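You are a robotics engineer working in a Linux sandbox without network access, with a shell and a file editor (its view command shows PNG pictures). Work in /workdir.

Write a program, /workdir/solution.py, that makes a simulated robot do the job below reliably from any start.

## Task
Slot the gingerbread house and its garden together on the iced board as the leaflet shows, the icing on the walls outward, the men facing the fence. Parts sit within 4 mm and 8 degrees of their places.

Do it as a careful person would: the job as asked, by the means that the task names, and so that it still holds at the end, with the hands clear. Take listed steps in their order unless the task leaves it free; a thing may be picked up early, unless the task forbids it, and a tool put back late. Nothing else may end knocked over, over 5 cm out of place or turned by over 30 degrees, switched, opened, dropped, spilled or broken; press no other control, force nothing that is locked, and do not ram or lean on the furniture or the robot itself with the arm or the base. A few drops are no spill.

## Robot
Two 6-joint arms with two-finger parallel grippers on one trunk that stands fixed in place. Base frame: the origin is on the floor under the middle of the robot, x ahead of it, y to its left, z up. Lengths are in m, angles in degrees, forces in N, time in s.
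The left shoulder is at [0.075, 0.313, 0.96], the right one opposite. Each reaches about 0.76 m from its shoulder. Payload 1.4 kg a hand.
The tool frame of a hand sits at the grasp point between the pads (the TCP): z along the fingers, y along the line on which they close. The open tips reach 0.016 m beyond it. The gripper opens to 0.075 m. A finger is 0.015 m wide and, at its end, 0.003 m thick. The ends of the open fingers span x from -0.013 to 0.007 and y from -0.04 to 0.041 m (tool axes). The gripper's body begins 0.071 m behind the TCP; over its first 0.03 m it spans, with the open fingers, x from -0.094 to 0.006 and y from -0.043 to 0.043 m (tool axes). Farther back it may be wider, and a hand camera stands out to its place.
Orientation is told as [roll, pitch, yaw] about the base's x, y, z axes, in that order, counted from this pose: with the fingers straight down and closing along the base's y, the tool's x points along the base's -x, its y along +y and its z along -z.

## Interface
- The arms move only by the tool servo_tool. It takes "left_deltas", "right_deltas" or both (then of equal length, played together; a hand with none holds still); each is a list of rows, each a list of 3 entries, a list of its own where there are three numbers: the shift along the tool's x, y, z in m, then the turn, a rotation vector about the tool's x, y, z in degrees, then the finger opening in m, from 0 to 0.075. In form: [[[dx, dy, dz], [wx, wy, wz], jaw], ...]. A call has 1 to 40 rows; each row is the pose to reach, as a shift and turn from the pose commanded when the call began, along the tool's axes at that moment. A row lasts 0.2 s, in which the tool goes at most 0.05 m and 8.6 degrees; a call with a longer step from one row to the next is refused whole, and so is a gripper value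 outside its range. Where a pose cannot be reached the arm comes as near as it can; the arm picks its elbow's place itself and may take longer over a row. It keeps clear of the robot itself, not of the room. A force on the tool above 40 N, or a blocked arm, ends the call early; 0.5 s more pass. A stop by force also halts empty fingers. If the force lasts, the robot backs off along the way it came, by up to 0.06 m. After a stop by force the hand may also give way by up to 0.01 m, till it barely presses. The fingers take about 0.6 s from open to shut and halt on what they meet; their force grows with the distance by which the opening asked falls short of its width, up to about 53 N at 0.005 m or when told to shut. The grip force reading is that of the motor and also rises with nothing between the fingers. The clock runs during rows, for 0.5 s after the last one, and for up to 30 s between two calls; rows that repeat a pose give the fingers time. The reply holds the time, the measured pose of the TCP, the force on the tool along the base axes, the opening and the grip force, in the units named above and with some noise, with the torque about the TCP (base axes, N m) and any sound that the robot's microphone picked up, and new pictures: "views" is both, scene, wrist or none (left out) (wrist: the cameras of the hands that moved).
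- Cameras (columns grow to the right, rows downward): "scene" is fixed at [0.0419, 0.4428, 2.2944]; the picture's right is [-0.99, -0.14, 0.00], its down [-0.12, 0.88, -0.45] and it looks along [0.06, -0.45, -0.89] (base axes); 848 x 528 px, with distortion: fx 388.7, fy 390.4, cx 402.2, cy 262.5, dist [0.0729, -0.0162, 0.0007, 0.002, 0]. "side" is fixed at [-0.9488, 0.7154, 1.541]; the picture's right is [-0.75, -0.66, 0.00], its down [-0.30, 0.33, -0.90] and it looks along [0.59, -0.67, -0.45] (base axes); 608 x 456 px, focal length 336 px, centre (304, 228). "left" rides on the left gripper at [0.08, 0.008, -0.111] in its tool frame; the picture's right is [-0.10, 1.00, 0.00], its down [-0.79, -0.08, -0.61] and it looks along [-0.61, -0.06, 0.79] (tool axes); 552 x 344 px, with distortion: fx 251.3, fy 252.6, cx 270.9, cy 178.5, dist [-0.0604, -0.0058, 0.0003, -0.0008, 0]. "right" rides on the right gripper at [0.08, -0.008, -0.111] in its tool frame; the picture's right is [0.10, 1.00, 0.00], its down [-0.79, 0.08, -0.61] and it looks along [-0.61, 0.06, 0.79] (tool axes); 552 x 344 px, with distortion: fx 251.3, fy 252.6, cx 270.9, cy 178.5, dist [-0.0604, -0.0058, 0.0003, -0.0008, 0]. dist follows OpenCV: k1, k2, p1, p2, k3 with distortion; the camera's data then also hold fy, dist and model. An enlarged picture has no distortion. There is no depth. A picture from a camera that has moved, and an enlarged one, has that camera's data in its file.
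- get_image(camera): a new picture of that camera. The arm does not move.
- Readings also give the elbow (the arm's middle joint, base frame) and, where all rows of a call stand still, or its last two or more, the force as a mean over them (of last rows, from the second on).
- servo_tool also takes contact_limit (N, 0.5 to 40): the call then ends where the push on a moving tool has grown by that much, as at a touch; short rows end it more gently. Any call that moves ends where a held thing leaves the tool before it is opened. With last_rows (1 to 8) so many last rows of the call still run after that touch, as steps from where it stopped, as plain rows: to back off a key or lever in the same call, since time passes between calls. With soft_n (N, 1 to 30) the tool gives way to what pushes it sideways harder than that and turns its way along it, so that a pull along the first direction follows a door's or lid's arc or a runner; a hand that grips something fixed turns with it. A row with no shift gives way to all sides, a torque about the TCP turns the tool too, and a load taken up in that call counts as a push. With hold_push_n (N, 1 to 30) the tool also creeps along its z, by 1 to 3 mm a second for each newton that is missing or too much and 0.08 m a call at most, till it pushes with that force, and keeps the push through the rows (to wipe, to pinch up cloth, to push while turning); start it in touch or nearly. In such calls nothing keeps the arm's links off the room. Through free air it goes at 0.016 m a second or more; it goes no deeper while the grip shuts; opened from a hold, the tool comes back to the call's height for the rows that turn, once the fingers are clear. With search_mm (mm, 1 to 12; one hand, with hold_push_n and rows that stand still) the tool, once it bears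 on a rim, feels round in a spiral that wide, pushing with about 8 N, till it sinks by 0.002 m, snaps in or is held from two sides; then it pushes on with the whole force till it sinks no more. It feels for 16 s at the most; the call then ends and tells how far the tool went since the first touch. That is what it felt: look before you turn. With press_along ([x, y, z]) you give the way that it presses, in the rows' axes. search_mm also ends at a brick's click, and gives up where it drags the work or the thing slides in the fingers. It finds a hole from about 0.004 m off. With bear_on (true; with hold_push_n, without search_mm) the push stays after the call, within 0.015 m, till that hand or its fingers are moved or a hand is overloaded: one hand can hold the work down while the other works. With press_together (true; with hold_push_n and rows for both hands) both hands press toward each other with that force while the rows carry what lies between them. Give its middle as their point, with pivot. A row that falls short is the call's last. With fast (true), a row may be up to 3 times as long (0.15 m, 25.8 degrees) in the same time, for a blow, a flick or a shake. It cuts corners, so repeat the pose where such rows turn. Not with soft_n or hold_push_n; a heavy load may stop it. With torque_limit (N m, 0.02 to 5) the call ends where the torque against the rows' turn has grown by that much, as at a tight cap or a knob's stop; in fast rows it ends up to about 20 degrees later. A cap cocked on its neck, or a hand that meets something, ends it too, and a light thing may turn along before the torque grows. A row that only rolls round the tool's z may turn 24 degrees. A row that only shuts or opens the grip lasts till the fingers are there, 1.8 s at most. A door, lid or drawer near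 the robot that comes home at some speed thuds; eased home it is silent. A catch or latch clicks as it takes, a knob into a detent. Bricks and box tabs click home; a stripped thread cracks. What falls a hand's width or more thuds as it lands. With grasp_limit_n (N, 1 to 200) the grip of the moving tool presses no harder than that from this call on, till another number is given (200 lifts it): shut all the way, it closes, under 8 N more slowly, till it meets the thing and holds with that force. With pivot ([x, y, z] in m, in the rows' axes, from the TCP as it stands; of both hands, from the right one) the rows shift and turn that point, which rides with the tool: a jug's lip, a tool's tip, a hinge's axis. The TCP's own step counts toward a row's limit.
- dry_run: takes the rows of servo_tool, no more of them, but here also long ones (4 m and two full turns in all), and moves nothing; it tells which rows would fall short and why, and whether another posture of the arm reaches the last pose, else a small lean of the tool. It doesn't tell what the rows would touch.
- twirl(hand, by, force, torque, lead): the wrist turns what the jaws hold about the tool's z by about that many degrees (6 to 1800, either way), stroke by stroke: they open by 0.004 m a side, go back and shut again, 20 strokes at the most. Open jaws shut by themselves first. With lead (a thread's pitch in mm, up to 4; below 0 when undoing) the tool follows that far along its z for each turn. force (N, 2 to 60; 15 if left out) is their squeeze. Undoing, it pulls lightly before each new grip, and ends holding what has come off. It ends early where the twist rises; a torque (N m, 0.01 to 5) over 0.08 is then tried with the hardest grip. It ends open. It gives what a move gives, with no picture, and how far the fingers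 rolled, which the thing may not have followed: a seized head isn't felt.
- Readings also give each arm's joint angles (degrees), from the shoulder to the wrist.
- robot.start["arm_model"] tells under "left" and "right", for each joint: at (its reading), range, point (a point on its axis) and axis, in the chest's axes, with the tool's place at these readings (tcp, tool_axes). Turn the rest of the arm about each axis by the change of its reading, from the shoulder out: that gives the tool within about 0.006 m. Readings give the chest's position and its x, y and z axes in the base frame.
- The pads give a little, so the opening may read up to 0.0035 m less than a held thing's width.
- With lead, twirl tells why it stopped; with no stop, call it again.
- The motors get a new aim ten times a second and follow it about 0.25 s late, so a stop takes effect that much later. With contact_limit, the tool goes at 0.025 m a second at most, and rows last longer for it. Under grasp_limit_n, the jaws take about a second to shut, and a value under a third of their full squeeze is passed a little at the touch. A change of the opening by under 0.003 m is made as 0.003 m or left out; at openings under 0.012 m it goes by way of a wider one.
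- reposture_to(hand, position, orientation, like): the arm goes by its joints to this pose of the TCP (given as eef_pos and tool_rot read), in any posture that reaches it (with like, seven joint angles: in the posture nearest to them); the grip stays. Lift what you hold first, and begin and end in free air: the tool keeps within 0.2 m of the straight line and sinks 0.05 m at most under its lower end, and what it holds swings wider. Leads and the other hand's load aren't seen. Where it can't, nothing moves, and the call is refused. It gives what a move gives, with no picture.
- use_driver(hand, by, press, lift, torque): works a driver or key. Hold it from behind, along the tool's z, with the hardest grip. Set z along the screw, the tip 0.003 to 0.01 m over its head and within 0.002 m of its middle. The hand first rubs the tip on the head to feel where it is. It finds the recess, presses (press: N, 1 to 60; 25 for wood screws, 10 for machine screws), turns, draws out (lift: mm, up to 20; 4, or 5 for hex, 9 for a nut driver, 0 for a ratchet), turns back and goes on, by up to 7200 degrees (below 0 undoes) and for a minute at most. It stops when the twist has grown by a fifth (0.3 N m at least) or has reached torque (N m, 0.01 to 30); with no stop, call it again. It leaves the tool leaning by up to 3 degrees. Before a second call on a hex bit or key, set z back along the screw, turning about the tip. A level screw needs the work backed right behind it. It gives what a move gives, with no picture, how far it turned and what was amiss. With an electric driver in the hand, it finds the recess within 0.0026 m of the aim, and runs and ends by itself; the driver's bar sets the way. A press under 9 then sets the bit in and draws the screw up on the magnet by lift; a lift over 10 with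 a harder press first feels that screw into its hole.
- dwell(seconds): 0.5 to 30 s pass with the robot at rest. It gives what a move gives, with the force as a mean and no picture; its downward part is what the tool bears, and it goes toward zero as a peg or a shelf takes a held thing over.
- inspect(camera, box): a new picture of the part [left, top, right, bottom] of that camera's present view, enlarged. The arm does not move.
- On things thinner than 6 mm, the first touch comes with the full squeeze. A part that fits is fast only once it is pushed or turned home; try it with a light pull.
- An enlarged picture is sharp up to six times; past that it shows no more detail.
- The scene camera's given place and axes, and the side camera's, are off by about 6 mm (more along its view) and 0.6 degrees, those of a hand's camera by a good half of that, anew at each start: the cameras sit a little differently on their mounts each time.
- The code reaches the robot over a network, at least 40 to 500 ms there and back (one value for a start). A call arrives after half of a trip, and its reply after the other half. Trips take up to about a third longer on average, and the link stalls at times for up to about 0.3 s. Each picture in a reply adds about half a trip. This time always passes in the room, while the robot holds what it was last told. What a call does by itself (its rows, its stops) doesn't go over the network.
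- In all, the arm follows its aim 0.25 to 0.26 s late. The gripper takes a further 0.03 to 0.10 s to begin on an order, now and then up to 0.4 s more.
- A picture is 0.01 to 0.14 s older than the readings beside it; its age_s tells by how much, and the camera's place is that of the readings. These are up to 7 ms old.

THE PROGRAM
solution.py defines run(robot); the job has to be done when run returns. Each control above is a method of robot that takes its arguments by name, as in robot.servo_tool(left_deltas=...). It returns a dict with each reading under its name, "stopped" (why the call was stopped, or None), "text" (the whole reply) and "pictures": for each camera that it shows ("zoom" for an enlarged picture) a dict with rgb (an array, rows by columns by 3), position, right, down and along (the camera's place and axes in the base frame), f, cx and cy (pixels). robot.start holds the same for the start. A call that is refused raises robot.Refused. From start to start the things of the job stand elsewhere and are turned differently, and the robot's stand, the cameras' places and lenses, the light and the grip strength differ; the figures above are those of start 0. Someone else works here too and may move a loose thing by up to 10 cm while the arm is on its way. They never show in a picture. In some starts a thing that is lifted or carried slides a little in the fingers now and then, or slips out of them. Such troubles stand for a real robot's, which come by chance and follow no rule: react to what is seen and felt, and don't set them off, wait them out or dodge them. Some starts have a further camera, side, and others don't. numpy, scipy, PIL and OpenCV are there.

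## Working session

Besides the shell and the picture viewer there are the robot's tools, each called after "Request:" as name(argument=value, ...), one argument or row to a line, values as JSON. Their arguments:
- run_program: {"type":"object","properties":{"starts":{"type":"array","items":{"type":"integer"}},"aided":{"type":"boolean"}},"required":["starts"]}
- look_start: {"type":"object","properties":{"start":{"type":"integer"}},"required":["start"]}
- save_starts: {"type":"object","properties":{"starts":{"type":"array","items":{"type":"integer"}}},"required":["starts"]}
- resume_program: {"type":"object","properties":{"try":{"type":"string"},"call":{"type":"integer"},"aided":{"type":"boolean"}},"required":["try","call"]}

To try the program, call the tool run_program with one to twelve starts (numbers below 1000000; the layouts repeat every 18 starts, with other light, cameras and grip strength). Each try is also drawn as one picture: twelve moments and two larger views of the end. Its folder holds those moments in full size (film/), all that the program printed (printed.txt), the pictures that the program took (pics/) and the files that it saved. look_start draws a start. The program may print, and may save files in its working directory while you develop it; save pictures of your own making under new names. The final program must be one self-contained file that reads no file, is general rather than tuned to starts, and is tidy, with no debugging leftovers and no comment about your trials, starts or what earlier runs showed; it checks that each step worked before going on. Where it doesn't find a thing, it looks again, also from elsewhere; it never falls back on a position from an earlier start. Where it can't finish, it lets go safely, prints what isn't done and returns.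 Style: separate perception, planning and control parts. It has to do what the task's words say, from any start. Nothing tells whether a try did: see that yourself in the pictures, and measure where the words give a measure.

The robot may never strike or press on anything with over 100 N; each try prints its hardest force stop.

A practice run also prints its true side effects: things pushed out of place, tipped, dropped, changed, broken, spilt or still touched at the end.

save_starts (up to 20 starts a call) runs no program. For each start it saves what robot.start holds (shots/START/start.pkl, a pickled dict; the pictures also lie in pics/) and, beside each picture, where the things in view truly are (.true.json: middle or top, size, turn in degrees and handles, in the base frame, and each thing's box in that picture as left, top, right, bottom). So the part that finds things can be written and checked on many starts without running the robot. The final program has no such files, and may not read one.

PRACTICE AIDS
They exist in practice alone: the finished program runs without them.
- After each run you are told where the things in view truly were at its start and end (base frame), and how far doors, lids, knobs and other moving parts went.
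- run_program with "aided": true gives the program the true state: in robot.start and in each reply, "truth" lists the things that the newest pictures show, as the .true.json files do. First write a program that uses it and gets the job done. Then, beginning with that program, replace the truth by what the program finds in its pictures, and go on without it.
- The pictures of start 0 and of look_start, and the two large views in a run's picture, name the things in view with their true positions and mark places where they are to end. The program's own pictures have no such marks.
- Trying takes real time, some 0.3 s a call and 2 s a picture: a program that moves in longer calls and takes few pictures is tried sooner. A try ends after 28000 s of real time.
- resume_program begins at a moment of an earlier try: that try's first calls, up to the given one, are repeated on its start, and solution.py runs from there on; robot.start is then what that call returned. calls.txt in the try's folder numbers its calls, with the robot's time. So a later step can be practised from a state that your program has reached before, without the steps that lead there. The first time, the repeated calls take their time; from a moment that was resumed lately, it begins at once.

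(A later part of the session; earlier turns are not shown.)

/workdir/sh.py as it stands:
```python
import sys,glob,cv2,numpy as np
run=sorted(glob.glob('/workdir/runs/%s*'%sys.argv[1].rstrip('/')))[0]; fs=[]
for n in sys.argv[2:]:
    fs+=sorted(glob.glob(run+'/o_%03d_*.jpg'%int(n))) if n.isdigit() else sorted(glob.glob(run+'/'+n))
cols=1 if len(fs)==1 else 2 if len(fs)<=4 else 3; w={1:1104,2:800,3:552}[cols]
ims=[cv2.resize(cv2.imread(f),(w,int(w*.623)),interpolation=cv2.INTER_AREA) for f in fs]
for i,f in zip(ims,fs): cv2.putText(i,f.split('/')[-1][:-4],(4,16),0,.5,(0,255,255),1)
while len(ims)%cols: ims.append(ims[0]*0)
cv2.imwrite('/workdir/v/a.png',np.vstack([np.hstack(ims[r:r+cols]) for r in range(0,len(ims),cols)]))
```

View /workdir/v/a.png

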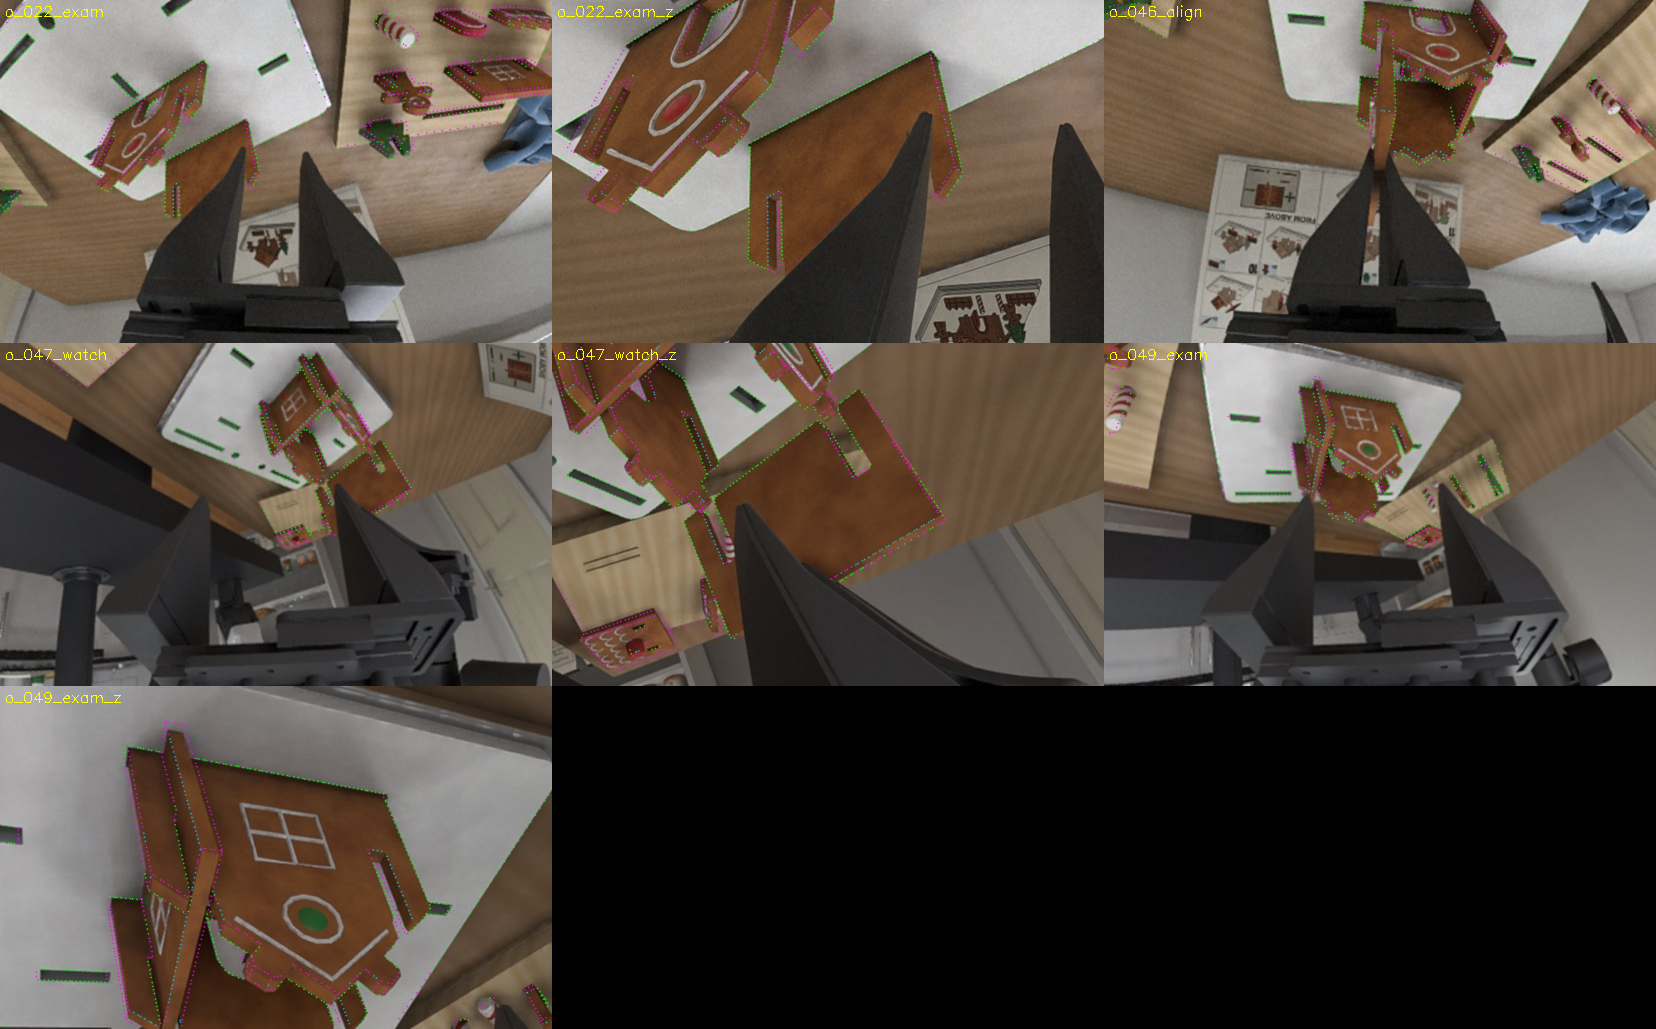

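```bash
cd /workdir && awk '($1>=800 && $1<=843) || ($1>=923 && $1<=1012) || ($1>=1193 && $1<=1275)' runs/037_start318/log.txt | grep -E 'align|push|enter|lies_home|shut|work_home  |PRINT' | cut -c1-112
```

```text
  814     align right left right wall board True 0.84 hold [-0.1 -0.6 2.9 -0.4 9.2 -0.1] [-0.6 0.1 0.3 0.5 0.3 -
  820     push  [-3.9 -2.4 82.7 -0.2 0.4 0.0] 
  821     push  [-1.4 -1.0 74.7 -0.0 0.2 0.1] 
  822     push  [-2.6 -1.3 66.1 -0.0 0.2 0.1] 
  824     push  [-3.5 -1.5 55.9 -0.1 0.5 0.1] 
  825     push  [-2.2 -1.1 49.7 -0.0 0.3 0.1] 
  829      push  [-4.4 1.6 36.3 0.4 1.0 0.1] 
  829     enter  False corner [-4.4  1.6 36.3] aim [-0.6 -0.1] 
  831     push  [3.3 1.6 35.4 0.3 -0.6 0.1] 
  832     push  [3.4 1.6 34.9 0.3 -0.6 0.1] 
  835     push  [3.9 0.5 35.2 0.2 -0.7 -0.0] 
  837     push  [2.3 0.7 33.4 0.1 -0.5 0.1] 
  840     push  [2.8 1.3 34.4 0.2 -0.8 -0.0] 
  841     push  [4.9 1.8 32.9 0.4 -1.4 -0.0] 
  843     push  [4.7 2.0 32.7 0.4 -1.4 -0.1] 
  843    work_home  False 
  843  PRINT right wall: it does not go in
  939     align right left right wall board True 0.82 hold [-0.6 -0.9 2.3 -0.0 17.1 0.2] [-0.7 0.3 0.4 0.1 0.3 0
  944     push  [-1.6 -2.3 82.8 -0.1 0.3 -0.0] 
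  945     push  [-1.7 -2.2 75.5 -0.1 0.4 -0.0] 
  947     push  [-1.5 -2.2 68.7 -0.1 0.3 -0.0] 
  948     push  [-2.4 -2.3 60.8 -0.1 0.5 -0.0] 
  950     push  [-2.7 -2.1 52.0 -0.1 0.5 0.0] 
  955      push  [-5.1 2.6 35.0 0.3 1.1 0.1] 
  955     enter  False corner [-5.1  2.6 35. ] aim [-0.4  0.3] 
  956     push  [-3.0 -0.3 25.5 -0.2 0.6 0.0] 
  958     push  [-2.1 -0.0 16.7 -0.1 0.4 0.0] 
  959     push  [-2.5 -0.1 9.1 -0.1 0.4 0.0] 
  961     push  [-1.9 0.1 5.8 -0.1 0.3 0.0] 
  962     push  [-3.3 1.3 5.0 0.2 0.5 0.2] 
  966     push  [-1.0 -0.1 5.7 -0.1 0.5 -0.0] 
  967     push  [-0.7 -0.0 5.4 -0.1 0.4 -0.0] 
  968     push  [-1.0 0.6 5.1 0.1 0.5 0.1] 
  971     push  [-2.2 0.3 5.9 0.1 -0.1 -0.1] 
  973     push  [-1.9 0.4 5.6 0.1 -0.2 -0.1] 
  974     push  [-2.3 0.8 5.3 0.2 -0.1 -0.0] 
  974    work_home  False 
  975    align right left right wall board True 0.70 hold [-1.0 -0.5 2.3 -0.4 17.4 -0.5] [-0.7 0.3 0.4 0.1 0.3 0
  975    lies_home  False [-2.3 -1.5 5.6 0.0 0.2 0.6] 
  980     push  [-1.8 -2.0 5.7 0.0 0.2 -0.1] 
  982     push  [-2.2 -1.6 5.1 0.1 0.2 -0.1] 
  985     push  [-2.4 -2.3 5.1 -0.2 0.5 -0.1] 
  986     push  [-2.6 -1.4 5.0 -0.0 0.6 -0.0] 
  989     push  [-2.9 -0.2 6.7 0.2 -0.1 -0.3] 
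  990     push  [-2.5 -0.1 5.5 0.1 -0.1 -0.1] 
  992     push  [-2.8 0.6 5.2 0.3 -0.1 0.0] 
  992    work_home  False 
  993    align right left right wall board True 0.67 hold [-1.2 -0.4 2.4 -0.5 17.1 -0.6] [-0.7 0.3 0.4 0.1 0.3 0
  993    lies_home  False [-2.3 0.3 5.5 0.2 -0.4 0.3] 
  998     push  [-2.5 -0.1 5.5 0.1 0.1 -0.1] 
  999     push  [-2.2 -0.1 5.2 0.1 -0.0 -0.0] 
 1001     push  [-2.6 0.2 5.0 0.1 0.1 0.0] 
 1004     push  [-2.6 -1.2 4.8 -0.2 0.6 -0.1] 
 1005     push  [-2.1 -0.3 4.5 -0.0 0.5 0.0] 
 1008     push  [-2.4 -0.6 5.1 0.1 0.0 -0.1] 
 1010     push  [-2.5 -0.3 4.7 -0.0 0.0 -0.0] 
 1011     push  [-2.7 0.5 4.7 0.2 0.1 -0.0] 
 1011    work_home  False 
 1012    align right left right wall board True 0.63 hold [-1.2 -0.4 2.6 -0.6 16.7 -0.6] [-0.7 0.3 0.4 0.1 0.3 0
 1012    lies_home  False [-2.1 0.6 4.7 0.3 -0.3 -0.0] 
 1012  PRINT right wall: it does not go all the way in
 1218      shut  5.1 
 1232     align right left right wall board True 0.86 hold [0.2 -0.5 0.6 1.1 -0.2 -0.5] [-0.1 0.6 -0.3 0.2 0.3 0
 1236     push  [-1.3 -0.6 84.6 -0.1 0.1 0.1] 
 1238     push  [-1.4 -0.6 77.7 -0.1 0.3 0.1] 
 1239     push  [-1.0 -0.6 70.1 -0.1 0.1 0.0] 
 1241     push  [-0.3 -0.4 63.4 -0.1 0.1 0.0] 
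 1242     push  [-0.2 -0.4 56.4 -0.1 0.1 0.0] 
 1244     push  [-0.7 -0.4 50.7 0.0 0.0 0.0] 
 1248      push  [-3.6 1.1 36.4 0.1 0.9 0.0] 
 1248     enter  False corner [-3.6  1.1 36.4] aim [0.1 0.4] 
 1249     push  [-1.1 -0.4 28.4 -0.1 0.3 0.1] 
 1251     push  [-0.2 -0.1 20.5 -0.1 0.2 0.1] 
 1252     push  [-1.9 -0.5 12.0 -0.1 0.1 0.0] 
 1254     push  [-1.6 -0.2 3.4 -0.1 0.3 0.0] 
 1255     push  [-1.8 -0.3 -0.4 -0.1 0.4 0.0] 
 1255    work_home  True 
```

```bash
cd /workdir && grep -n 'PRINT' runs/037_start326/log.txt | cut -c1-100; awk '$1>=90 && $1<=260' runs/037_start326/log.txt | grep -v -E '^ *[0-9]+ +(choose_view|track|set_jaw|> grasp|line) ' | cut -c1-170 | head -70
```

```text
77:  192   PRINT ridge stick: it does not go in
80:  194   PRINT ridge stick: there is no place to take a new grip on it
82:  197   PRINT ridge stick: there is no place to take a new grip on it
84:  201   PRINT ridge stick: there is no place to take a new grip on it
764: 1414  PRINT undone []
765: 1414  PRINT t 1414 calls 612 real 1991 cpu 146 fitted: 1111111111111111
   93    refit_loose right ridge stick False 0.07,0.07,0.07,0.07,0.07,0.07,0.07,0.07,0.07,0.07 mid [0. 0. 0.] yaw 0 up [  0.   0. 100.] #13 
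   93   find_loose right ridge stick False  0.000 0.000 0.0 z0.000 #14 (3.6s)
  102    refit_loose right ridge stick True 0.84,0.82,0.68,0.69,0.33,0.92,0.92,0.91,0.91,0.94,0.94 mid [209.9 -62.8 748. ] yaw -129 up [ -0.  -0. 100.] #15 (0.9s)
  102   find_loose right ridge stick True  0.210 -0.063 -129.1 z0.748 #16 (2.6s)
  109   refit_loose right ridge stick True 0.91,0.92 mid [211.7 -61.1 747.4] yaw -129 up [  0.   0. 100.] #17 
  109  find ridge stick done (12.2s)
  109  > slide right rack
  109    from 0.447 -0.305 -78.6 to [ 446.5 -330. ]
  109   choose_handle right rack right [  -5. -115.   24.] lean 0 n 3 
  130   shut  5.7 
  138  slide right rack 0.446 -0.325 -79.1 
  138  > slide board
  138    from 0.400 0.046 -83.8 to [368.   11.3]
  138   > carry ridge stick right rack
  138       grip right std score -8.6 lean 40 open 21 ()
  150       find right right rack False 0.64,0.64,0.63,0.64,0.27,0.26,0.61,0.55,0.65 0.446 -0.325 -79.1 [ 1.3 -0.1  0.1 -0.6  1.1  1. ] #18 (1.1s)
  150      refit_loose right ridge stick True 0.90,0.91 mid [208.  -66.4 746. ] yaw -129 up [  0.  -0. 100.] #19 
  165      shut  11.1 
  176     align right left ridge stick board True 0.61 hold [0.1 -0.1 -2.1 0.0 0.4 0.1]  #20 #21 
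  188     align right ridge stick right rack True -1.00 hold [0.1 -0.1 -2.1 0.0 0.4 0.1]  #22  
  188    > work_home 
  190     push  [2.5 0.8 30.2 -0.1 -1.4 -0.0] 
  192     push  [0.2 -0.6 28.5 -0.1 0.2 0.3] 
  192    work_home  False 
  192   PRINT ridge stick: it does not go in
  194   > carry ridge stick right rack
  194   PRINT ridge stick: there is no place to take a new grip on it
  197   > carry ridge stick right rack
  197   PRINT ridge stick: there is no place to take a new grip on it
  201   > carry ridge stick right rack
  201   PRINT ridge stick: there is no place to take a new grip on it
  218   choose_handle board left [-40.  40.   7.] lean 0 n 7 
  241   shut  64.2 
  257  slide board 0.365 0.004 -72.8 (20.7s)
  257  > advance door gable
  257   > carry door gable board
  257       grip left std score 14.0 lean 5 open 31 ()
```

```bash
cd /workdir && grep -E 'ridge|put_down' runs/037_start326/log.txt | awk '$1>=194' | grep -v -E '(choose_view|track|> grasp) ' | cut -c1-170 | head -30; grep -E 'ridge' runs/037_start416/log.txt | grep -v -E '(choose_view|track|> grasp) ' | cut -c1-170 | head -40; python sh.py 037_start326 19 20 21 22
```

```text
  194   > carry ridge stick right rack
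  194   PRINT ridge stick: there is no place to take a new grip on it
  197   > carry ridge stick right rack
  197   PRINT ridge stick: there is no place to take a new grip on it
  201   > carry ridge stick right rack
  201   PRINT ridge stick: there is no place to take a new grip on it
  770  > advance ridge stick
  770   > find ridge stick
  780     refit_loose right ridge stick True 0.78,0.66,0.71,0.70,0.74,0.78,0.65,0.76,0.74,0.72,0.82,0.82,0.84,0.83,0.85,0.85 mid [ 425.7 -146.3  747.7] yaw -158 up [ -0. 
  780    find_loose right ridge stick True  0.426 -0.146 -158.3 z0.748 #67 (4.0s)
  791    refit_loose right ridge stick True 0.84,0.84 mid [ 424.4 -147.1  748. ] yaw -158 up [ -0.  -0. 100.] #68 
  791   find ridge stick done (5.7s)
  791   > carry ridge stick board
  798      refit_loose right ridge stick True 0.92,0.94 mid [ 428.1 -145.3  747.4] yaw -158 up [  0.1  -0.  100. ] #69 
  819     align right left ridge stick board True 0.82 hold [0.5 -0.1 0.4 0.0 -0.0 -0.1] [0.9 0.2 0.4 0.0 0.1 -0.1] [0.7 -0.6 0.2 0.0 0.2 0.0] #70 #71 
  832   carry ridge stick board done (3.2s)
  832   examine left ridge stick 0.95 [-1.0 -0.1 -0.5 -0.0 0.0 -0.1] sits #74 
  832  advance ridge stick checked (10.0s)
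 1351   examine left ridge stick 0.99 [-0.1 -1.2 -0.2 -0.0 -0.2 -0.1] sits #112 
   88  > find ridge stick
   94    refit_loose right ridge stick False 0.08,0.14,0.02,0.16,0.07,0.06,0.05,0.03,0.07,0.07 mid [0. 0. 0.] yaw 0 up [  0.   0. 100.] #11 
   94   find_loose right ridge stick False  0.000 0.000 0.0 z0.000 #12 (3.6s)
  102    refit_loose right ridge stick False 0.07,0.00,0.07,0.00,0.00,0.07,0.07,0.07,0.00,0.07 mid [0. 0. 0.] yaw 0 up [  0.   0. 100.] #13 
  102   find_loose right ridge stick False  0.000 0.000 0.0 z0.000 #14 (3.4s)
  110    refit_loose right ridge stick True 0.76,0.84,0.65,0.60,0.16,0.92,0.92,0.89,0.89,0.93,0.93 mid [212.  -66.7 749.6] yaw 51 up [  0.  -0. 100.] #15 (0.8s)
  110   find_loose right ridge stick True  0.212 -0.067 50.8 z0.750 #16 (2.6s)
  118   refit_loose right ridge stick True 0.61,0.61 mid [213.6 -63.6 749. ] yaw 51 up [  0.   0. 100.] #17 
  118  find ridge stick done (12.2s)
  148   > carry ridge stick right rack
  162      refit_loose right ridge stick True 0.84,0.89 mid [209.3 -65.8 748.3] yaw 51 up [ -0.   0. 100.] #20 
  194     align right left ridge stick board True 0.64 hold [0.2 -0.1 -3.0 0.0 0.8 0.0]  #21 #22 
  208     align right ridge stick right rack True -1.00 hold [0.2 -0.1 -3.0 0.0 0.8 0.0]  #23  
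  228   carry ridge stick right rack done (11.5s)
  828  > advance ridge stick
  828   > carry ridge stick board
  838      refit_loose right ridge stick True 0.87,0.88 mid [ 226.2 -249.6  765.4] yaw 12 up [ -0.  -0. 100.] #62 
  852    > carry ridge stick right rack
  877      align right left ridge stick board True 0.67 hold [-1.7 -0.1 0.3 0.0 0.6 -0.0] [1.4 0.3 -0.1 -0.3 -0.1 0.6] [0.9 -0.7 -0.1 -0.8 0.2 0.6] #63 #64 (0.7s)
  889      align right ridge stick right rack True -1.00 hold [-1.7 -0.1 0.3 0.0 0.6 -0.0] [1.4 0.3 -0.1 -0.3 -0.1 0.6] [0.9 -0.7 -0.1 -0.8 0.2 0.6] #65  
  904    carry ridge stick right rack done (2.8s)
  918      refit_loose right ridge stick True 0.98,0.97 mid [ 283.5 -326.2  765. ] yaw 101 up [  0.1  -0.  100. ] #66 
  944     align right left ridge stick board True 0.79 hold [-0.4 -0.0 0.6 0.0 0.0 0.0] [1.2 -0.0 -0.2 -0.4 -0.1 0.7] [1.5 0.2 -0.0 -0.5 -0.0 0.5] #67 #68 
  961   carry ridge stick board done (22.7s)
  961   examine left ridge stick 0.92 [-1.4 -0.4 -1.1 0.0 -0.5 0.3] sits #71 
  961  advance ridge stick checked (23.4s)
 1667   examine left ridge stick 0.79 [-0.8 -1.4 -1.3 -0.0 0.1 -0.4] sits #128 
```

View /workdir/v/a.png

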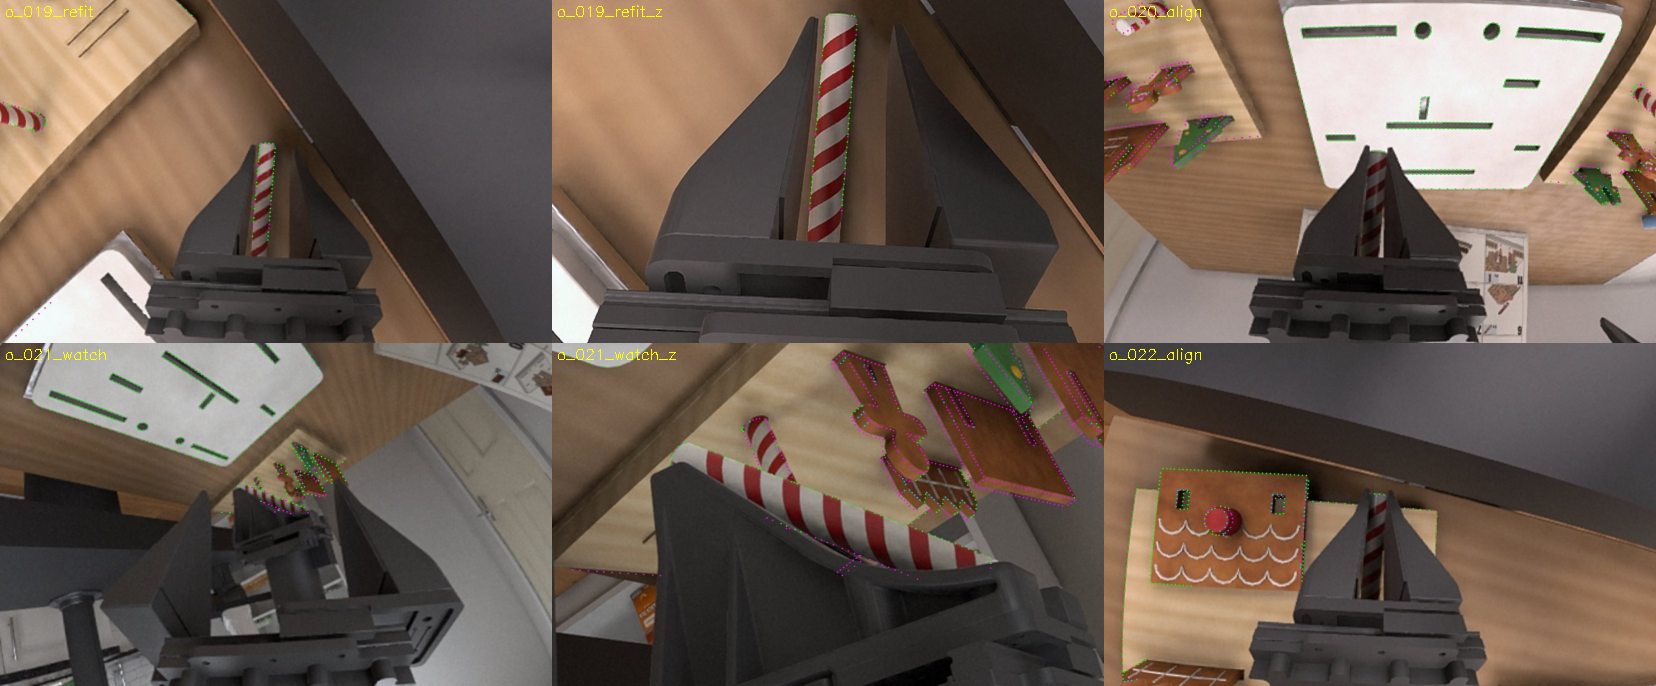

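```bash
cd /workdir && cat src/e_planning.py
```

```text
# ======================================================================================
# Planning
# ======================================================================================

# The room that a travelling hand keeps, and how much farther than usual it backs off from the other hand.
TRAVEL_ROOM, PASSING = 0.025, 0.03
MEETING_TURN = 60 * DEG
BERTHS = {GRIPPER: 0.04, TRUNK.shape: 0.012}
# The arms reach every slot of a rack at this x or nearer, and of the board when it lies about like this.
# Racks that are closer in than this y make room for it, but by no more than their leeway.
RACK_X, RACK_Y, RACK_LEEWAY = 0.5, {"left": 0.29, "right": -0.33}, 0.038
BOARD_X, BOARD_Y, BOARD_YAW = 0.368, -0.05, -72 * DEG

# An arm's hold on a part: `pose` is that of the tool in the part's frame, `opening` that of the fingers before it.
Grip = collections.namedtuple("Grip", "score arm pinch pose opening")
# The same for a slab, with the width between the fingers and the number of stages through which the arm can take it.
Handle = collections.namedtuple("Handle", "score arm pose width opening count key")


def best_first(scores, work_out):
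    """The best of some options, each of which scores at most so much. `work_out(number)` gives an option as a tuple
    that begins with its true score, or None if it will not do."""
    best = None
    for number in np.argsort(-scores):
        if scores[number] <= (best[0] if best else -np.inf):
            break
        best = highest([best, work_out(number)])
    return best


def farther(way, by):
    return way + by * unit(way)


def sway(points):
    """By how much more a tilt of the hand swings points on it than it does the finger tips."""
    return np.clip(1 - points[:, 2] / 0.025, 1, 4)


class Planner:
    """Chooses grips, viewpoints and routes that the arms can reach and that keep clear of everything."""

    def __init__(self, world):
        self.world, self.random = world, np.random.default_rng(0)
        self.hands, self.failed_handles = [arm.tool for arm in world.arms.values()], collections.Counter()

    def room(self, points, skip=(), more=()):
        """How far each point is from the nearest thing, the table or the back of the work area; 4 cm at most."""
        world, flat = self.world, points.reshape(-1, 3)
        height = flat[:, 2] - world.table
        room = np.minimum(height - world.unseen, world.back + height / 4 - flat[:, 0]).clip(max=0.04)
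        for body in [*world.scene(), world.cradle, TRUNK, *more]:
            if body not in skip:
                local, (low, high) = apply(inverse(body.world), flat), body.shape.box
                outside, berth = np.maximum(low - local, local - high), BERTHS.get(body.shape, 0)
                near = np.flatnonzero((outside < room[:, None] + berth).all(1))
                if len(near):
                    distance = outside[near].max(1) if isinstance(body, Slab) else body.shape.distance(local[near])
                    room[near] = np.minimum(room[near], distance - berth)
        return room.reshape(points.shape[:-1])

    def ease(self, poses, points, skip, least=0.0):
        """The least room, beyond `least`, that points on the tool have at these poses, for how much they sway."""
        return ((self.room(apply(poses, points), [*skip, *self.hands]) - least) / sway(points)).min()

    def _clear(self, T, opening, lift, skip, least):
        """The ease that a hand has at a pose and on its way from there along `lift`."""
        return self.ease(shifted(np.array([T] * 3), np.outer([0, 0.4, 1], lift)), gripper_points(opening), skip, least)

    @staticmethod
    def _reach(arm, poses, lift):
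        """The arm's margin at poses of the tool and on its way from them along `lift`."""
        return np.minimum(arm.margin(arm.solve(poses)), arm.margin(arm.solve(shifted(poses, lift))))

    def free_arms(self, first):
        return sorted((arm for arm in self.world.arms.values() if arm.load is None), key=lambda arm: arm.name != first)

    # ---- taking a part and putting it in ----

    def _placing(self, arm, part, grips, goals, least):
        """For each goal and each grip, what it costs to get the part there; infinite where the margin is too small."""
        places = goals[:, None] @ grips
        margin = self._reach(arm, places, goals[0, :3, 2] * part.kind.rise)
        travel = np.abs(arm.solve(places) - arm.solve(part.world @ grips)).sum(-1)
        upright = goals[:, None, :3, 2] @ goals[0, :3, 2]
        return np.where(margin > least, np.maximum(16 - margin, 0) + 0.5 * travel + 30 * (1 - upright), np.inf)

    def choose_goal(self, arm, part, grip, goals, leeway=0):
        """Of the goals for a part in this grip, the best that the arm reaches: (score, number), or None."""
        pinch, rise = part.kind.pinch, goals[0, :3, 2] * part.kind.rise
        scores = -self._placing(arm, part, grip[None], goals, 2 - leeway)[:, 0]
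        limits = [([part], pinch.room - 2 * leeway * MM)]
        if pinch.room < 0:
            limits.append(([part, *part.rests_on, self.world.cradle, *self.world.slabs], (1 - leeway) * MM))

        def work_out(number):
            room = min(self._clear(goals[number] @ grip, opening, rise, *limit) for limit in limits
                       for opening in (pinch.openings[-1], pinch.width)[:1 if pinch.thin else 2])
            return (scores[number] - 1200 * max(0.005 - room, 0), number) if room > 0 else None
        return best_first(scores, work_out)

    def can_place(self, arm, part, goals):
        """Whether an arm could put a part at one of the goals, if it had the right grip on it."""
        grips = part.kind.pinch.grips
        costs = self._placing(arm, part, grips, goals, 1).min(0)
        return any(self.choose_goal(arm, part, grips[k], goals, 1) for k in np.argsort(costs) if costs[k] < np.inf)

    def widest(self, part, pinch, T, least):
        """The widest opening with which the fingers have room at a pose and on their way to it, or None."""
        lift = part.world[:3, :3] @ pinch.clear
        if self._clear(T, pinch.width, lift, [part], least) > 0:
            return next((each for each in pinch.openings if self._clear(T, each, lift, [part], least) > 0), None)

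    def choose_grip(self, arm, part, pinch, sequel, costs=0):
        """The best grip of a pinch for taking a part, or None. `sequel(pose)` tells what a grip costs later on, as a
        tuple that begins with a score of -costs at most, or None if the grip leads nowhere."""
        picks = part.world @ pinch.grips
        margin = np.minimum(arm.margin(arm.solve(picks)), self._reach(arm, picks, part.world[:3, :3] @ pinch.clear) + 3)
        scores = np.where((margin > 2) & (picks[:, 2, 2] < 0.2), np.minimum(margin, 16) - pinch.costs, -np.inf)

        def work_out(number):
            opening = self.widest(part, pinch, picks[number], pinch.room)
            later = opening and sequel(pinch.grips[number])
            return later and Grip(scores[number] + later[0], arm, pinch, pinch.grips[number], opening)
        return best_first(scores - costs, work_out)

    def placing_grip(self, arm, part, goals, leeway=0):
        pinch = part.kind.pinch
        return self.choose_grip(arm, part, pinch, lambda grip: self.choose_goal(arm, part, grip, goals, leeway),
                                self._placing(arm, part, pinch.grips, goals, 2 - leeway).min(0))

    def direct_grip(self, part, goals):
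        """A grip that takes a part and also puts it at one of the goals, by its own hand if that can. Or None."""
        return next(filter(None, (self.placing_grip(arm, part, goals, leeway)
                                  for leeway in (0, 1) for arm in self.free_arms(part.hand))), None)

    def any_grip(self, part, goals=None):
        """A grip that takes a part, or None. With goals, one from which it can be brought into a grip for them."""
        def sequel(arm, pinch, grip):
            if part.lies or goals is None:
                return (0,)
            takings = next(self._takings(part, Grip(0, arm, pinch, grip, None), goals), None)
            return takings and takings[0]
        return highest(self.choose_grip(arm, part, pinch, functools.partial(sequel, arm, pinch))
                       for arm in self.free_arms(part.hand) for pinch in part.kind.pinches)

    # ---- changing the grip ----

    @staticmethod
    def _between_hands(A, first, B, second, axes=np.eye(3)):
        """The ease between two open hands at these poses in their pinches, as one or the other comes or goes."""
        points, tree = gripper_points(first.openings[0]), gripper_tree(second.openings[0])
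        ways = farther(first.clear, PASSING), -farther(second.clear, PASSING)
        poses = shifted(np.array([A] * 5), np.vstack([np.zeros(3), *ways, *np.divide(ways, 3)]) @ axes.T)
        distance, nearest = tree.query(apply(inverse(B) @ poses, points), distance_upper_bound=0.06)
        return (distance / np.maximum(sway(points), sway(tree.data).take(nearest, mode="clip"))).min()

    def _takings(self, part, given, goals):
        """The grips in which the other hand can take a part from a given grip, as a ranked list for each pinch.
        First come those for putting it in at one of the goals. Then, if the giving hand can do that, those that
        leave it the top of the part, or else those that leave it the foot."""
        taker, (own, *others) = self.world.other(given.arm), part.kind.pinches
        if not self.can_place(given.arm, part, goals):
            others.sort(key=lambda each: -each.way[2])
        for rank, pinch in enumerate([own, *others]):
            poses, costs = pinch.grips[::2], pinch.costs[::2]
            costs = costs + (self._placing(taker, part, poses, goals, 2).min(0) / 3 if pinch is own else 4 + 4 * rank)
            eases = ((self._between_hands(given.pose, given.pinch, poses[k], pinch), k)
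                     for k in np.argsort(costs)[:36] if costs[k] < np.inf)
            grips = ranked(Grip(700 * min(ease - 0.015, 0) - costs[k], taker, pinch, poses[k], pinch.openings[0])
                           for ease, k in eases if ease > 0.006)
            suits = (grip for grip in grips if pinch is not own or self.choose_goal(taker, part, grip.pose, goals))
            grips = list(itertools.islice(suits, 8))
            if grips:
                yield grips

    def _meeting(self, part, given, taken):
        """The best pose in the air between the arms for a part to go from one grip to another: (score, pose, taken)."""
        grips, count = (given, taken), 30000
        poses = np.array([np.eye(4)] * count)
        poses[:, :3, :3] = Rotation.from_quat(self.random.standard_normal((count, 4))).as_matrix()
        poses[:, :3, 3] = self.random.uniform([0.3, -0.1, 0.16], [0.42, 0.1, 0.3], (count, 3)) + self.world.table * UP
        poses, margins = poses @ pose(*-part.shape.middle), np.full(count, 16.0)
        for _, arm, pinch, grip, _ in grips:
            reach = self._reach(arm, poses @ grip, poses[:, :3, :3] @ farther(pinch.clear, PASSING))
            usable = (reach > 8) & (np.abs(arm.solve(poses @ grip)[:, 0]) < MEETING_TURN)
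            poses, margins = poses[usable], np.minimum(margins, reach)[usable]
        joints = {grip.arm: grip.arm.solve(poses @ grip.pose) for grip in grips}
        first, second = (forearm(arm.side, angles) for arm, angles in joints.items())
        apart = np.linalg.norm(first[:, :, None] - second[:, None], axis=-1).min((1, 2), initial=1)
        travel = sum(np.abs(angles - arm.joints).sum(1) for arm, angles in joints.items())
        scores = np.where(apart > 0.13, taken.score + margins - 1.5 * travel, -np.inf)
        scores[np.argsort(-scores)[60:]] = -np.inf

        def work_out(number):
            T = poses[number]
            A, B = (tool_pose(arm.side, angles[number] - arm.offsets) for arm, angles in joints.items())
            by_motors = self._between_hands(A, given.pinch, B, taken.pinch, T[:3, :3])
            points = np.vstack([part.shape.sparse, *(apply(each.pose, gripper_points(each.opening)) for each in grips)])
            if by_motors > 0.004 and self.room(apply(T, points), [part, *self.hands]).min() > TRAVEL_ROOM:
                return scores[number] - 1000 * max(0.008 - by_motors, 0), T, taken
        return best_first(scores, work_out)

    def choose_meeting(self, giver, goals):
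        """A pose of the held part in the air and the grip in which the other hand takes it there: if it can be,
        one for the goals, or one from which the part can be handed back for them."""
        part, own = giver.load, giver.load.kind.pinch
        given = Grip(0, giver, giver.pinch, inverse(giver.held), giver.pinch.openings[0])

        def leads_on(meeting):
            grip = meeting[2]
            return grip.pinch is own or any(each.pinch is own and self._meeting(part, grip, each)
                                            for each in next(self._takings(part, grip, goals), ()))
        for grips in self._takings(part, given, goals):
            meetings = ranked(filter(None, (self._meeting(part, given, grip) for grip in grips)))
            if meetings:
                return next(filter(leads_on, meetings), meetings[0])[1:]
        raise Setback("there is no way to hand it over")

    def choose_layover(self, arm, goals):
        """A place on the arm's rack where it can lay the held part down, to take it again for one of the goals.
        The longer the search lasts, the less it asks for."""
        part, rack, best = arm.load, self.world.racks[arm.name], None
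        there = copy.copy(part)
        there.parent, places = rack, itertools.product((-160, -90, -30, -190), (30, 90, -20), range(0, 360, 30))
        for number, (y, x, yaw) in enumerate(places):
            there.local = shifted(placed(arm.side * x, y, 0, yaw), part.home[2, 3] * UP)
            if self.room(apply(there.world, part.shape.sparse), [part, rack, *self.hands]).min() > 0.015:
                goal = self.choose_goal(arm, part, inverse(arm.held), there.world @ part.kind.turns)
                grip = goal and self.placing_grip(arm, there, goals)
                best = highest([best, grip and (goal[0] + grip.score, there.local)])
            if best and best[0] > 8 - number / 2:
                break
        if best is None:
            raise Setback("there is no place to take a new grip on it")
        return best[1]

    def choose_spot(self, arm):
        """A pose of the tool that leaves the held part just over a free piece of a rack, or else of the table."""
        world, count, points = self.world, 2500, self.hand_points(arm)
        poses, (left, right) = self._tilted_poses(count), (world.front_of(hand)[1] for hand in SIDES)
        poses[:, :2, 3] = self.random.uniform([0.33, right - 0.06], [0.54, left + 0.06], (count, 2))
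        floors = [world.support(T[:3, 3]) for T in poses]
        heights = 0.003 - apply(poses, points)[..., 2].min(1)
        poses[:, 2, 3] = heights + [world.floor(T[:3, 3]) for T in poses]
        costs = [0.05 if slab is None else np.inf if slab is world.board else 0 for slab in floors]
        scores = np.where(self._reach(arm, poses, UP * 0.05) > 8, -heights - costs, -np.inf)

        def work_out(number):
            room = self.room(apply(shifted(poses[number], UP * 0.03), points), [arm.load, *self.hands]).min()
            return (scores[number] - 4 * max(0.03 - room, 0), poses[number]) if room > 0.014 else None
        spot = best_first(scores, work_out)
        if spot is None:
            raise Setback("there is no room to put it down")
        return spot[1]

    def _tilted_poses(self, count):
        """Poses of the tool at the origin, at random, with the fingers more or less down."""
        angles = self.random.uniform([-25, -60, -180], [25, 25, 180], (count, 3))
        poses = np.array([FINGERS_DOWN] * count)
        poses[:, :3, :3] = Rotation.from_euler("xyz", angles, degrees=True).as_matrix() @ FINGERS_DOWN[:3, :3]
        return poses

    def choose_slant(self, seating, attempt):
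        """The slant at which a held part best enters its opening; at a later attempt the next best that will do."""
        arm, part = seating.arm, seating.part
        hand, skip = self.hand_points(arm), [part, seating.slab, *part.rests_on]

        def worth(slant):
            poses = np.array([seating.slanted(slant, part.kind.entry + up, 1.25) for up in (0, 0.012)])
            margin, room = arm.margin(arm.solve(poses)).min(), self.ease(poses, hand, skip)
            seen = np.abs(slant.ways @ arm.held[0, :3]).max(initial=0)
            return min(margin, 10) + min(2 * room / MM, 10) + 4 * seen if margin > 2 and room > 0 else margin - 30
        options = ranked((worth(slant), slant) for slant in part.kind.slants[::-1])
        usable = [slant for value, slant in options if value > options[0][0] - 8]
        return usable[attempt % len(usable)]

    # ---- sliding the board and the racks ----

    def working_place(self, slab, slack):
        """The way to a place at which the arms reach all of a slab, or None if it lies within `slack` of that."""
        world, (x, y, z), yaw = self.world, slab.world[:3, 3], yaw_of(slab.world)
        if slab is not world.board:
            hand = next(hand for hand in SIDES if world.racks[hand] is slab)
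            aside = np.clip(RACK_Y[hand], *(slab.lay_at[1, 3] + np.array([-1, 1]) * RACK_LEEWAY))
            inward, outward = max(x - RACK_X, 0), max(SIDES[hand] * (aside - y), 0)
            return [pose(x - inward, y + SIDES[hand] * outward, z, yaw)] if max(inward, outward) > slack else None
        racks = list(world.racks.values())
        middles = np.linspace(*(rack.world[:3, 3] for rack in racks), 200)
        middles[:, 0], middles[:, 2] = max(BOARD_X, world.front + 0.01), z
        free = np.min([rack.shape.distance(apply(inverse(rack.world), middles)) for rack in racks], axis=0)
        middle = middles[np.argmax(np.minimum(free, 0.178) - 0.05 * np.abs(middles[:, 1] - BOARD_Y))]
        if np.abs([x - middle[0] - 0.005, y - middle[1], 0.3 * wrap(yaw - BOARD_YAW)]).max() < slack:
            return None
        return [pose(*middle, turn) for turn in (yaw, BOARD_YAW)]

    def choose_clearing(self, part):
        """A slab that lies hard by a part on the table, and the way to slide it off a little: (slab, way), or None."""
        world, points, options = self.world, apply(part.world, part.shape.sparse), []
        for slab in world.slabs if part.parent is None else ():
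            others = np.vstack([apply(each.world, each.shape.points) for each in world.slabs if each is not slab])
            for shift in np.array(arc(0, 0, 0.025)):
                poses = np.array([slab.world, pose(*shift) @ slab.world])
                before, after = slab.outside(points, poses).clip(max=0.025)
                free, off = slab.outside(others, poses).min(1), (poses[1] - slab.lay_at)[:2, 3]
                stays = slab is world.board or np.hypot(max(off[0], 0), off[1]) < RACK_LEEWAY
                if stays and free[1] > min(free[0], 0.012) and after.min() > before.min() + 0.008:
                    options.append(((after - before).mean(), slab, poses[1:]))
        return highest(options)[1:] if options else None

    @staticmethod
    def stages(slab, way):
        """Poses of a slab, a short step apart, from where it lies through the poses of a way."""
        poses = [slab.world]
        for goal in way:
            start = poses[-1]
            shift, turn = goal[:3, 3] - start[:3, 3], wrap(yaw_of(goal) - yaw_of(start))
            count = 1 + int(max(np.linalg.norm(shift) / 0.015, abs(turn) / (8 * DEG)))
            poses += [pose(*(start[:3, 3] + shift * k / count), yaw_of(start) + turn * k / count)
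                      for k in range(1, count + 1)]
        return np.array(poses)

    def in_the_way(self, slab, stages):
        """The loose things that sliding a slab would push, drag or set rolling."""
        world, things = self.world, []
        for part in world.parts:
            if part.found and part.seat is None and part.parent in (None, *world.slabs) and not world.at_home(part):
                rides = part.shape is ROOF and part.parent is slab and part.world[2, 2] > np.cos(4 * DEG)
                if slab.outside(apply(part.world, part.shape.sparse), stages).min() < 0.015 and not rides:
                    things.append(part)
        return things

    def choose_handle(self, slab, stages):
        """A hold by which to slide a slab through the stages, or through as many of them as can be."""
        options = []
        for x, y, width, tips in slab.handles:
            opening = width + (0.005 if tips < 0 else 0.02)
            if tips > 0 and self.room(apply(slab.world, np.array([[x, y, tips]])), [slab, *self.hands])[0] > 0:
                continue
            off_centre = np.linalg.norm([x, y] - slab.shape.box[:, :2].mean(0))
            for heading, lean in itertools.product((0, np.pi), np.arange(-45, 46, 7.5) * DEG):
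                grip = pose(x, y, 0, heading) @ pose(pitch=lean) @ FINGERS_DOWN
                grip[2, 3] = tips - apply(grip, gripper_points(opening))[:, 2].min()
                for arm in self.free_arms("left"):
                    margins, key = self._reach(arm, stages @ grip, UP * 0.05), (slab, arm, x, y)
                    count = int(np.cumprod(margins > 6).sum())
                    if count > min(3, len(stages) - 1):
                        score = (100 * count / len(stages) + min(margins[:count].min(), 20) - 0.15 * abs(lean) / DEG
                                 - 60 * off_centre + 100 * width - 15 * self.failed_handles[key])
                        options.append(Handle(score, arm, grip, width, opening, count, key))
        riders = [body for body in self.world.scene() if body.hangs_on(slab)]
        for each in ranked(options):
            if self._clear(stages[0] @ each.pose, each.opening, UP * 0.05, [slab], 0.002) > 0 and all(
                    self._clear(T @ each.pose, each.opening, UP * 0.05, riders, 0.004) > 0
                    for T in stages[:each.count:3]):
                return each
        raise Setback(f"no hand gets a hold on the {slab.name}")

    # ---- looking and moving about ----

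    def choose_showing(self, arm):
        """Joint angles at which the held part hangs clear over the front of the board and faces the other hand."""
        x, y, z = self.world.board.world[:3, 3] + [-0.05, 0.07 * arm.side, 0]
        poses = np.array([pose(x, y, z + up, -arm.side * turn * DEG, -lean * DEG) @ FINGERS_DOWN
                          for up in (0.12, 0.15, 0.18, 0.21) for lean in (10, 25, 40) for turn in (0, 25)])
        room = self.room(apply(poses, self.hand_points(arm)), [arm.load, *self.hands]).min(1)
        return arm.solve(poses[np.argmax(np.minimum(arm.margin(arm.solve(poses)), 12) + 600 * room)])

    def choose_view(self, arm, lens, points, distance, along=UP, used=(), avoid=(), backdrop=None):
        """Joint angles from which the camera sees most of the points, from about this distance, from a new side,
        as nearly as may be along a line, and with enough of a slab as a backdrop."""
        random, count, centre = self.random, 8000, points.mean(0)
        poses = self._tilted_poses(count)
        rays = unit(random.uniform([-0.6, -0.5, 1], [0.6, 0, 1], (count, 3))) * distance
        aims = apply(arm.camera.local, rays * random.uniform(0.8, 1.2, (count, 1)))
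        poses[:, :3, 3] = centre - (poses[:, :3, :3] @ aims[..., None])[..., 0]
        other = self.world.other(arm)
        on_own_side = arm.side * (poses[:, 1, 3] - other.tool.world[1, 3]) > 0.07
        poses = poses[(arm.margin(arm.solve(poses)) > 7) & on_own_side]
        poses = poses[self.apart(arm, arm.solve(poses)) > 0.04]
        hand, skip = self.hand_points(arm), [arm.tool, arm.load]
        poses = poses[self.room(apply(poses, hand[::12]), skip, avoid).min(1, initial=1) > TRAVEL_ROOM]
        joints, cameras = arm.solve(poses), poses @ arm.camera.local
        sight = unit(centre - cameras[:, :3, 3])

        def shown(targets):
            return lens.shows(lens.pixels(apply(np.linalg.inv(cameras), targets)), 15)
        seen = shown(points)
        score = 0.5 * np.abs(sight @ along) - 0.03 * np.abs(joints - arm.joints).sum(1) - (sight[:, 2] > -0.4)
        if backdrop is not None:
            score += 0.7 * rising(shown(apply(backdrop.world, backdrop.shape.sparse)).mean(1), 0.1, 0.6)
        for earlier in used:
            score -= 0.5 * rising(sight @ unit(centre - earlier), np.cos(25 * DEG), 1)
        blockers = [body for body in self.world.scene()
                    if body not in (arm.tool, other.load) and not isinstance(body, Slab)]
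        order = np.argsort(-score - seen.mean(1))[:300]
        score = [score[k] + (seen[k] & ~hidden(cameras[k, :3, 3], points, blockers)).mean() for k in order]
        for k in order[np.argsort(score)[::-1]]:
            if self.room(apply(poses[k], hand), skip, avoid).min() > TRAVEL_ROOM:
                return joints[k]
        raise Setback("there is no place to look from")

    def apart(self, arm, joints):
        """For an array of joint angles, about how much room there is between the arm and the other one."""
        def spine(side, joints):
            hand = apply(tool_pose(side, joints), np.array([[-44, 0, -130], [-44, 0, -80], [85, 0, -122]]) * MM)
            return np.concatenate([forearm(side, joints), hand], -2)
        other = self.world.other(arm)
        offsets = spine(arm.side, joints)[:, :, None] - spine(other.side, other.joints)
        return np.linalg.norm(offsets, axis=-1).min((1, 2), initial=1) - 0.09

    @staticmethod
    def hand_points(arm):
        """Points over the gripper and over what it holds, in the tool's frame."""
        points = gripper_points(max(arm.jaw, arm.opening))[::2]
        if arm.load is None:
            return points
        return np.vstack([points, apply(arm.held, arm.load.shape.sparse)])

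    def route(self, arm, goal):
        """Joint angles, a set for each row, that lead to the goal over everything in the way."""
        ends, points = np.array([arm.joints, goal]), self.hand_points(arm)
        skip = [arm.load, arm.tool]
        poses = tool_pose(arm.side, ends)
        at_ends = apply(poses, points)
        room_at_ends = self.room(at_ends, skip)
        inward = unit((ARM_BASE * [1, arm.side, 1] - poses[:, :3, 3]) * [1, 1, 0])

        def by_way_of(shifts):
            over = arm.within_range(joint_angles(arm.side, shifted(poses, shifts)))
            path = self._rows(arm, [ends[0], *over, ends[1]])
            along = apply(tool_pose(arm.side, np.vstack([path, (path[1:] + path[:-1]) / 2])), points)
            room = self.room(along, skip)
            wanted = (room_at_ends[:, None] + 0.3 * np.linalg.norm(along - at_ends[:, None], axis=-1)).min(0)
            off_trunk = trunk_room(arm.side, np.vstack([ends, path]) - arm.offsets)
            slack = min((room - np.minimum(wanted, TRAVEL_ROOM)).min(), off_trunk.min() - min(*off_trunk[:2], 0.015))
            return (slack, path) if room.min() > min(room_at_ends.min(), 0.004) - 0.002 else None

        detours, best = [(0, 0, 0), (4, 0, 0), (3, 5, 0), (9, 0, 0), (6, 0, 5), (12, 0, 3), (10, 0, 9)], None
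        for pair in sorted(itertools.product(detours, detours), key=np.sum):
            up, back, home = np.array(pair).T[..., None] / 100
            best = highest([best, by_way_of(up * UP - back * poses[:, :3, 2] + home * inward)])
            if best and best[0] > -0.002:
                break
        for _ in range(0 if best else 100):
            best = highest([best, by_way_of(self.random.normal(0.04 * UP, 0.06, (2, 3)))])
            if best and best[0] > -0.005:
                break
        if best is None:
            raise Setback("there is no clear way")
        return best[1]

    @staticmethod
    def _rows(arm, corners):
        rows = []
        for start, end in zip(corners, corners[1:]):
            poses = tool_pose(arm.side, np.linspace(start, end, 9))
            steps = np.array([gap(A, B) for A, B in zip(poses, poses[1:])])
            count = 8 * max(np.linalg.norm(steps[:, :3], axis=1).max() / 0.03,
                            np.linalg.norm(steps[:, 3:], axis=1).max() / (6.5 * DEG))
            rows += list(np.linspace(start, end, int(count + 0.95) + 1)[1:])
        return np.array(rows + [corners[-1]])
```

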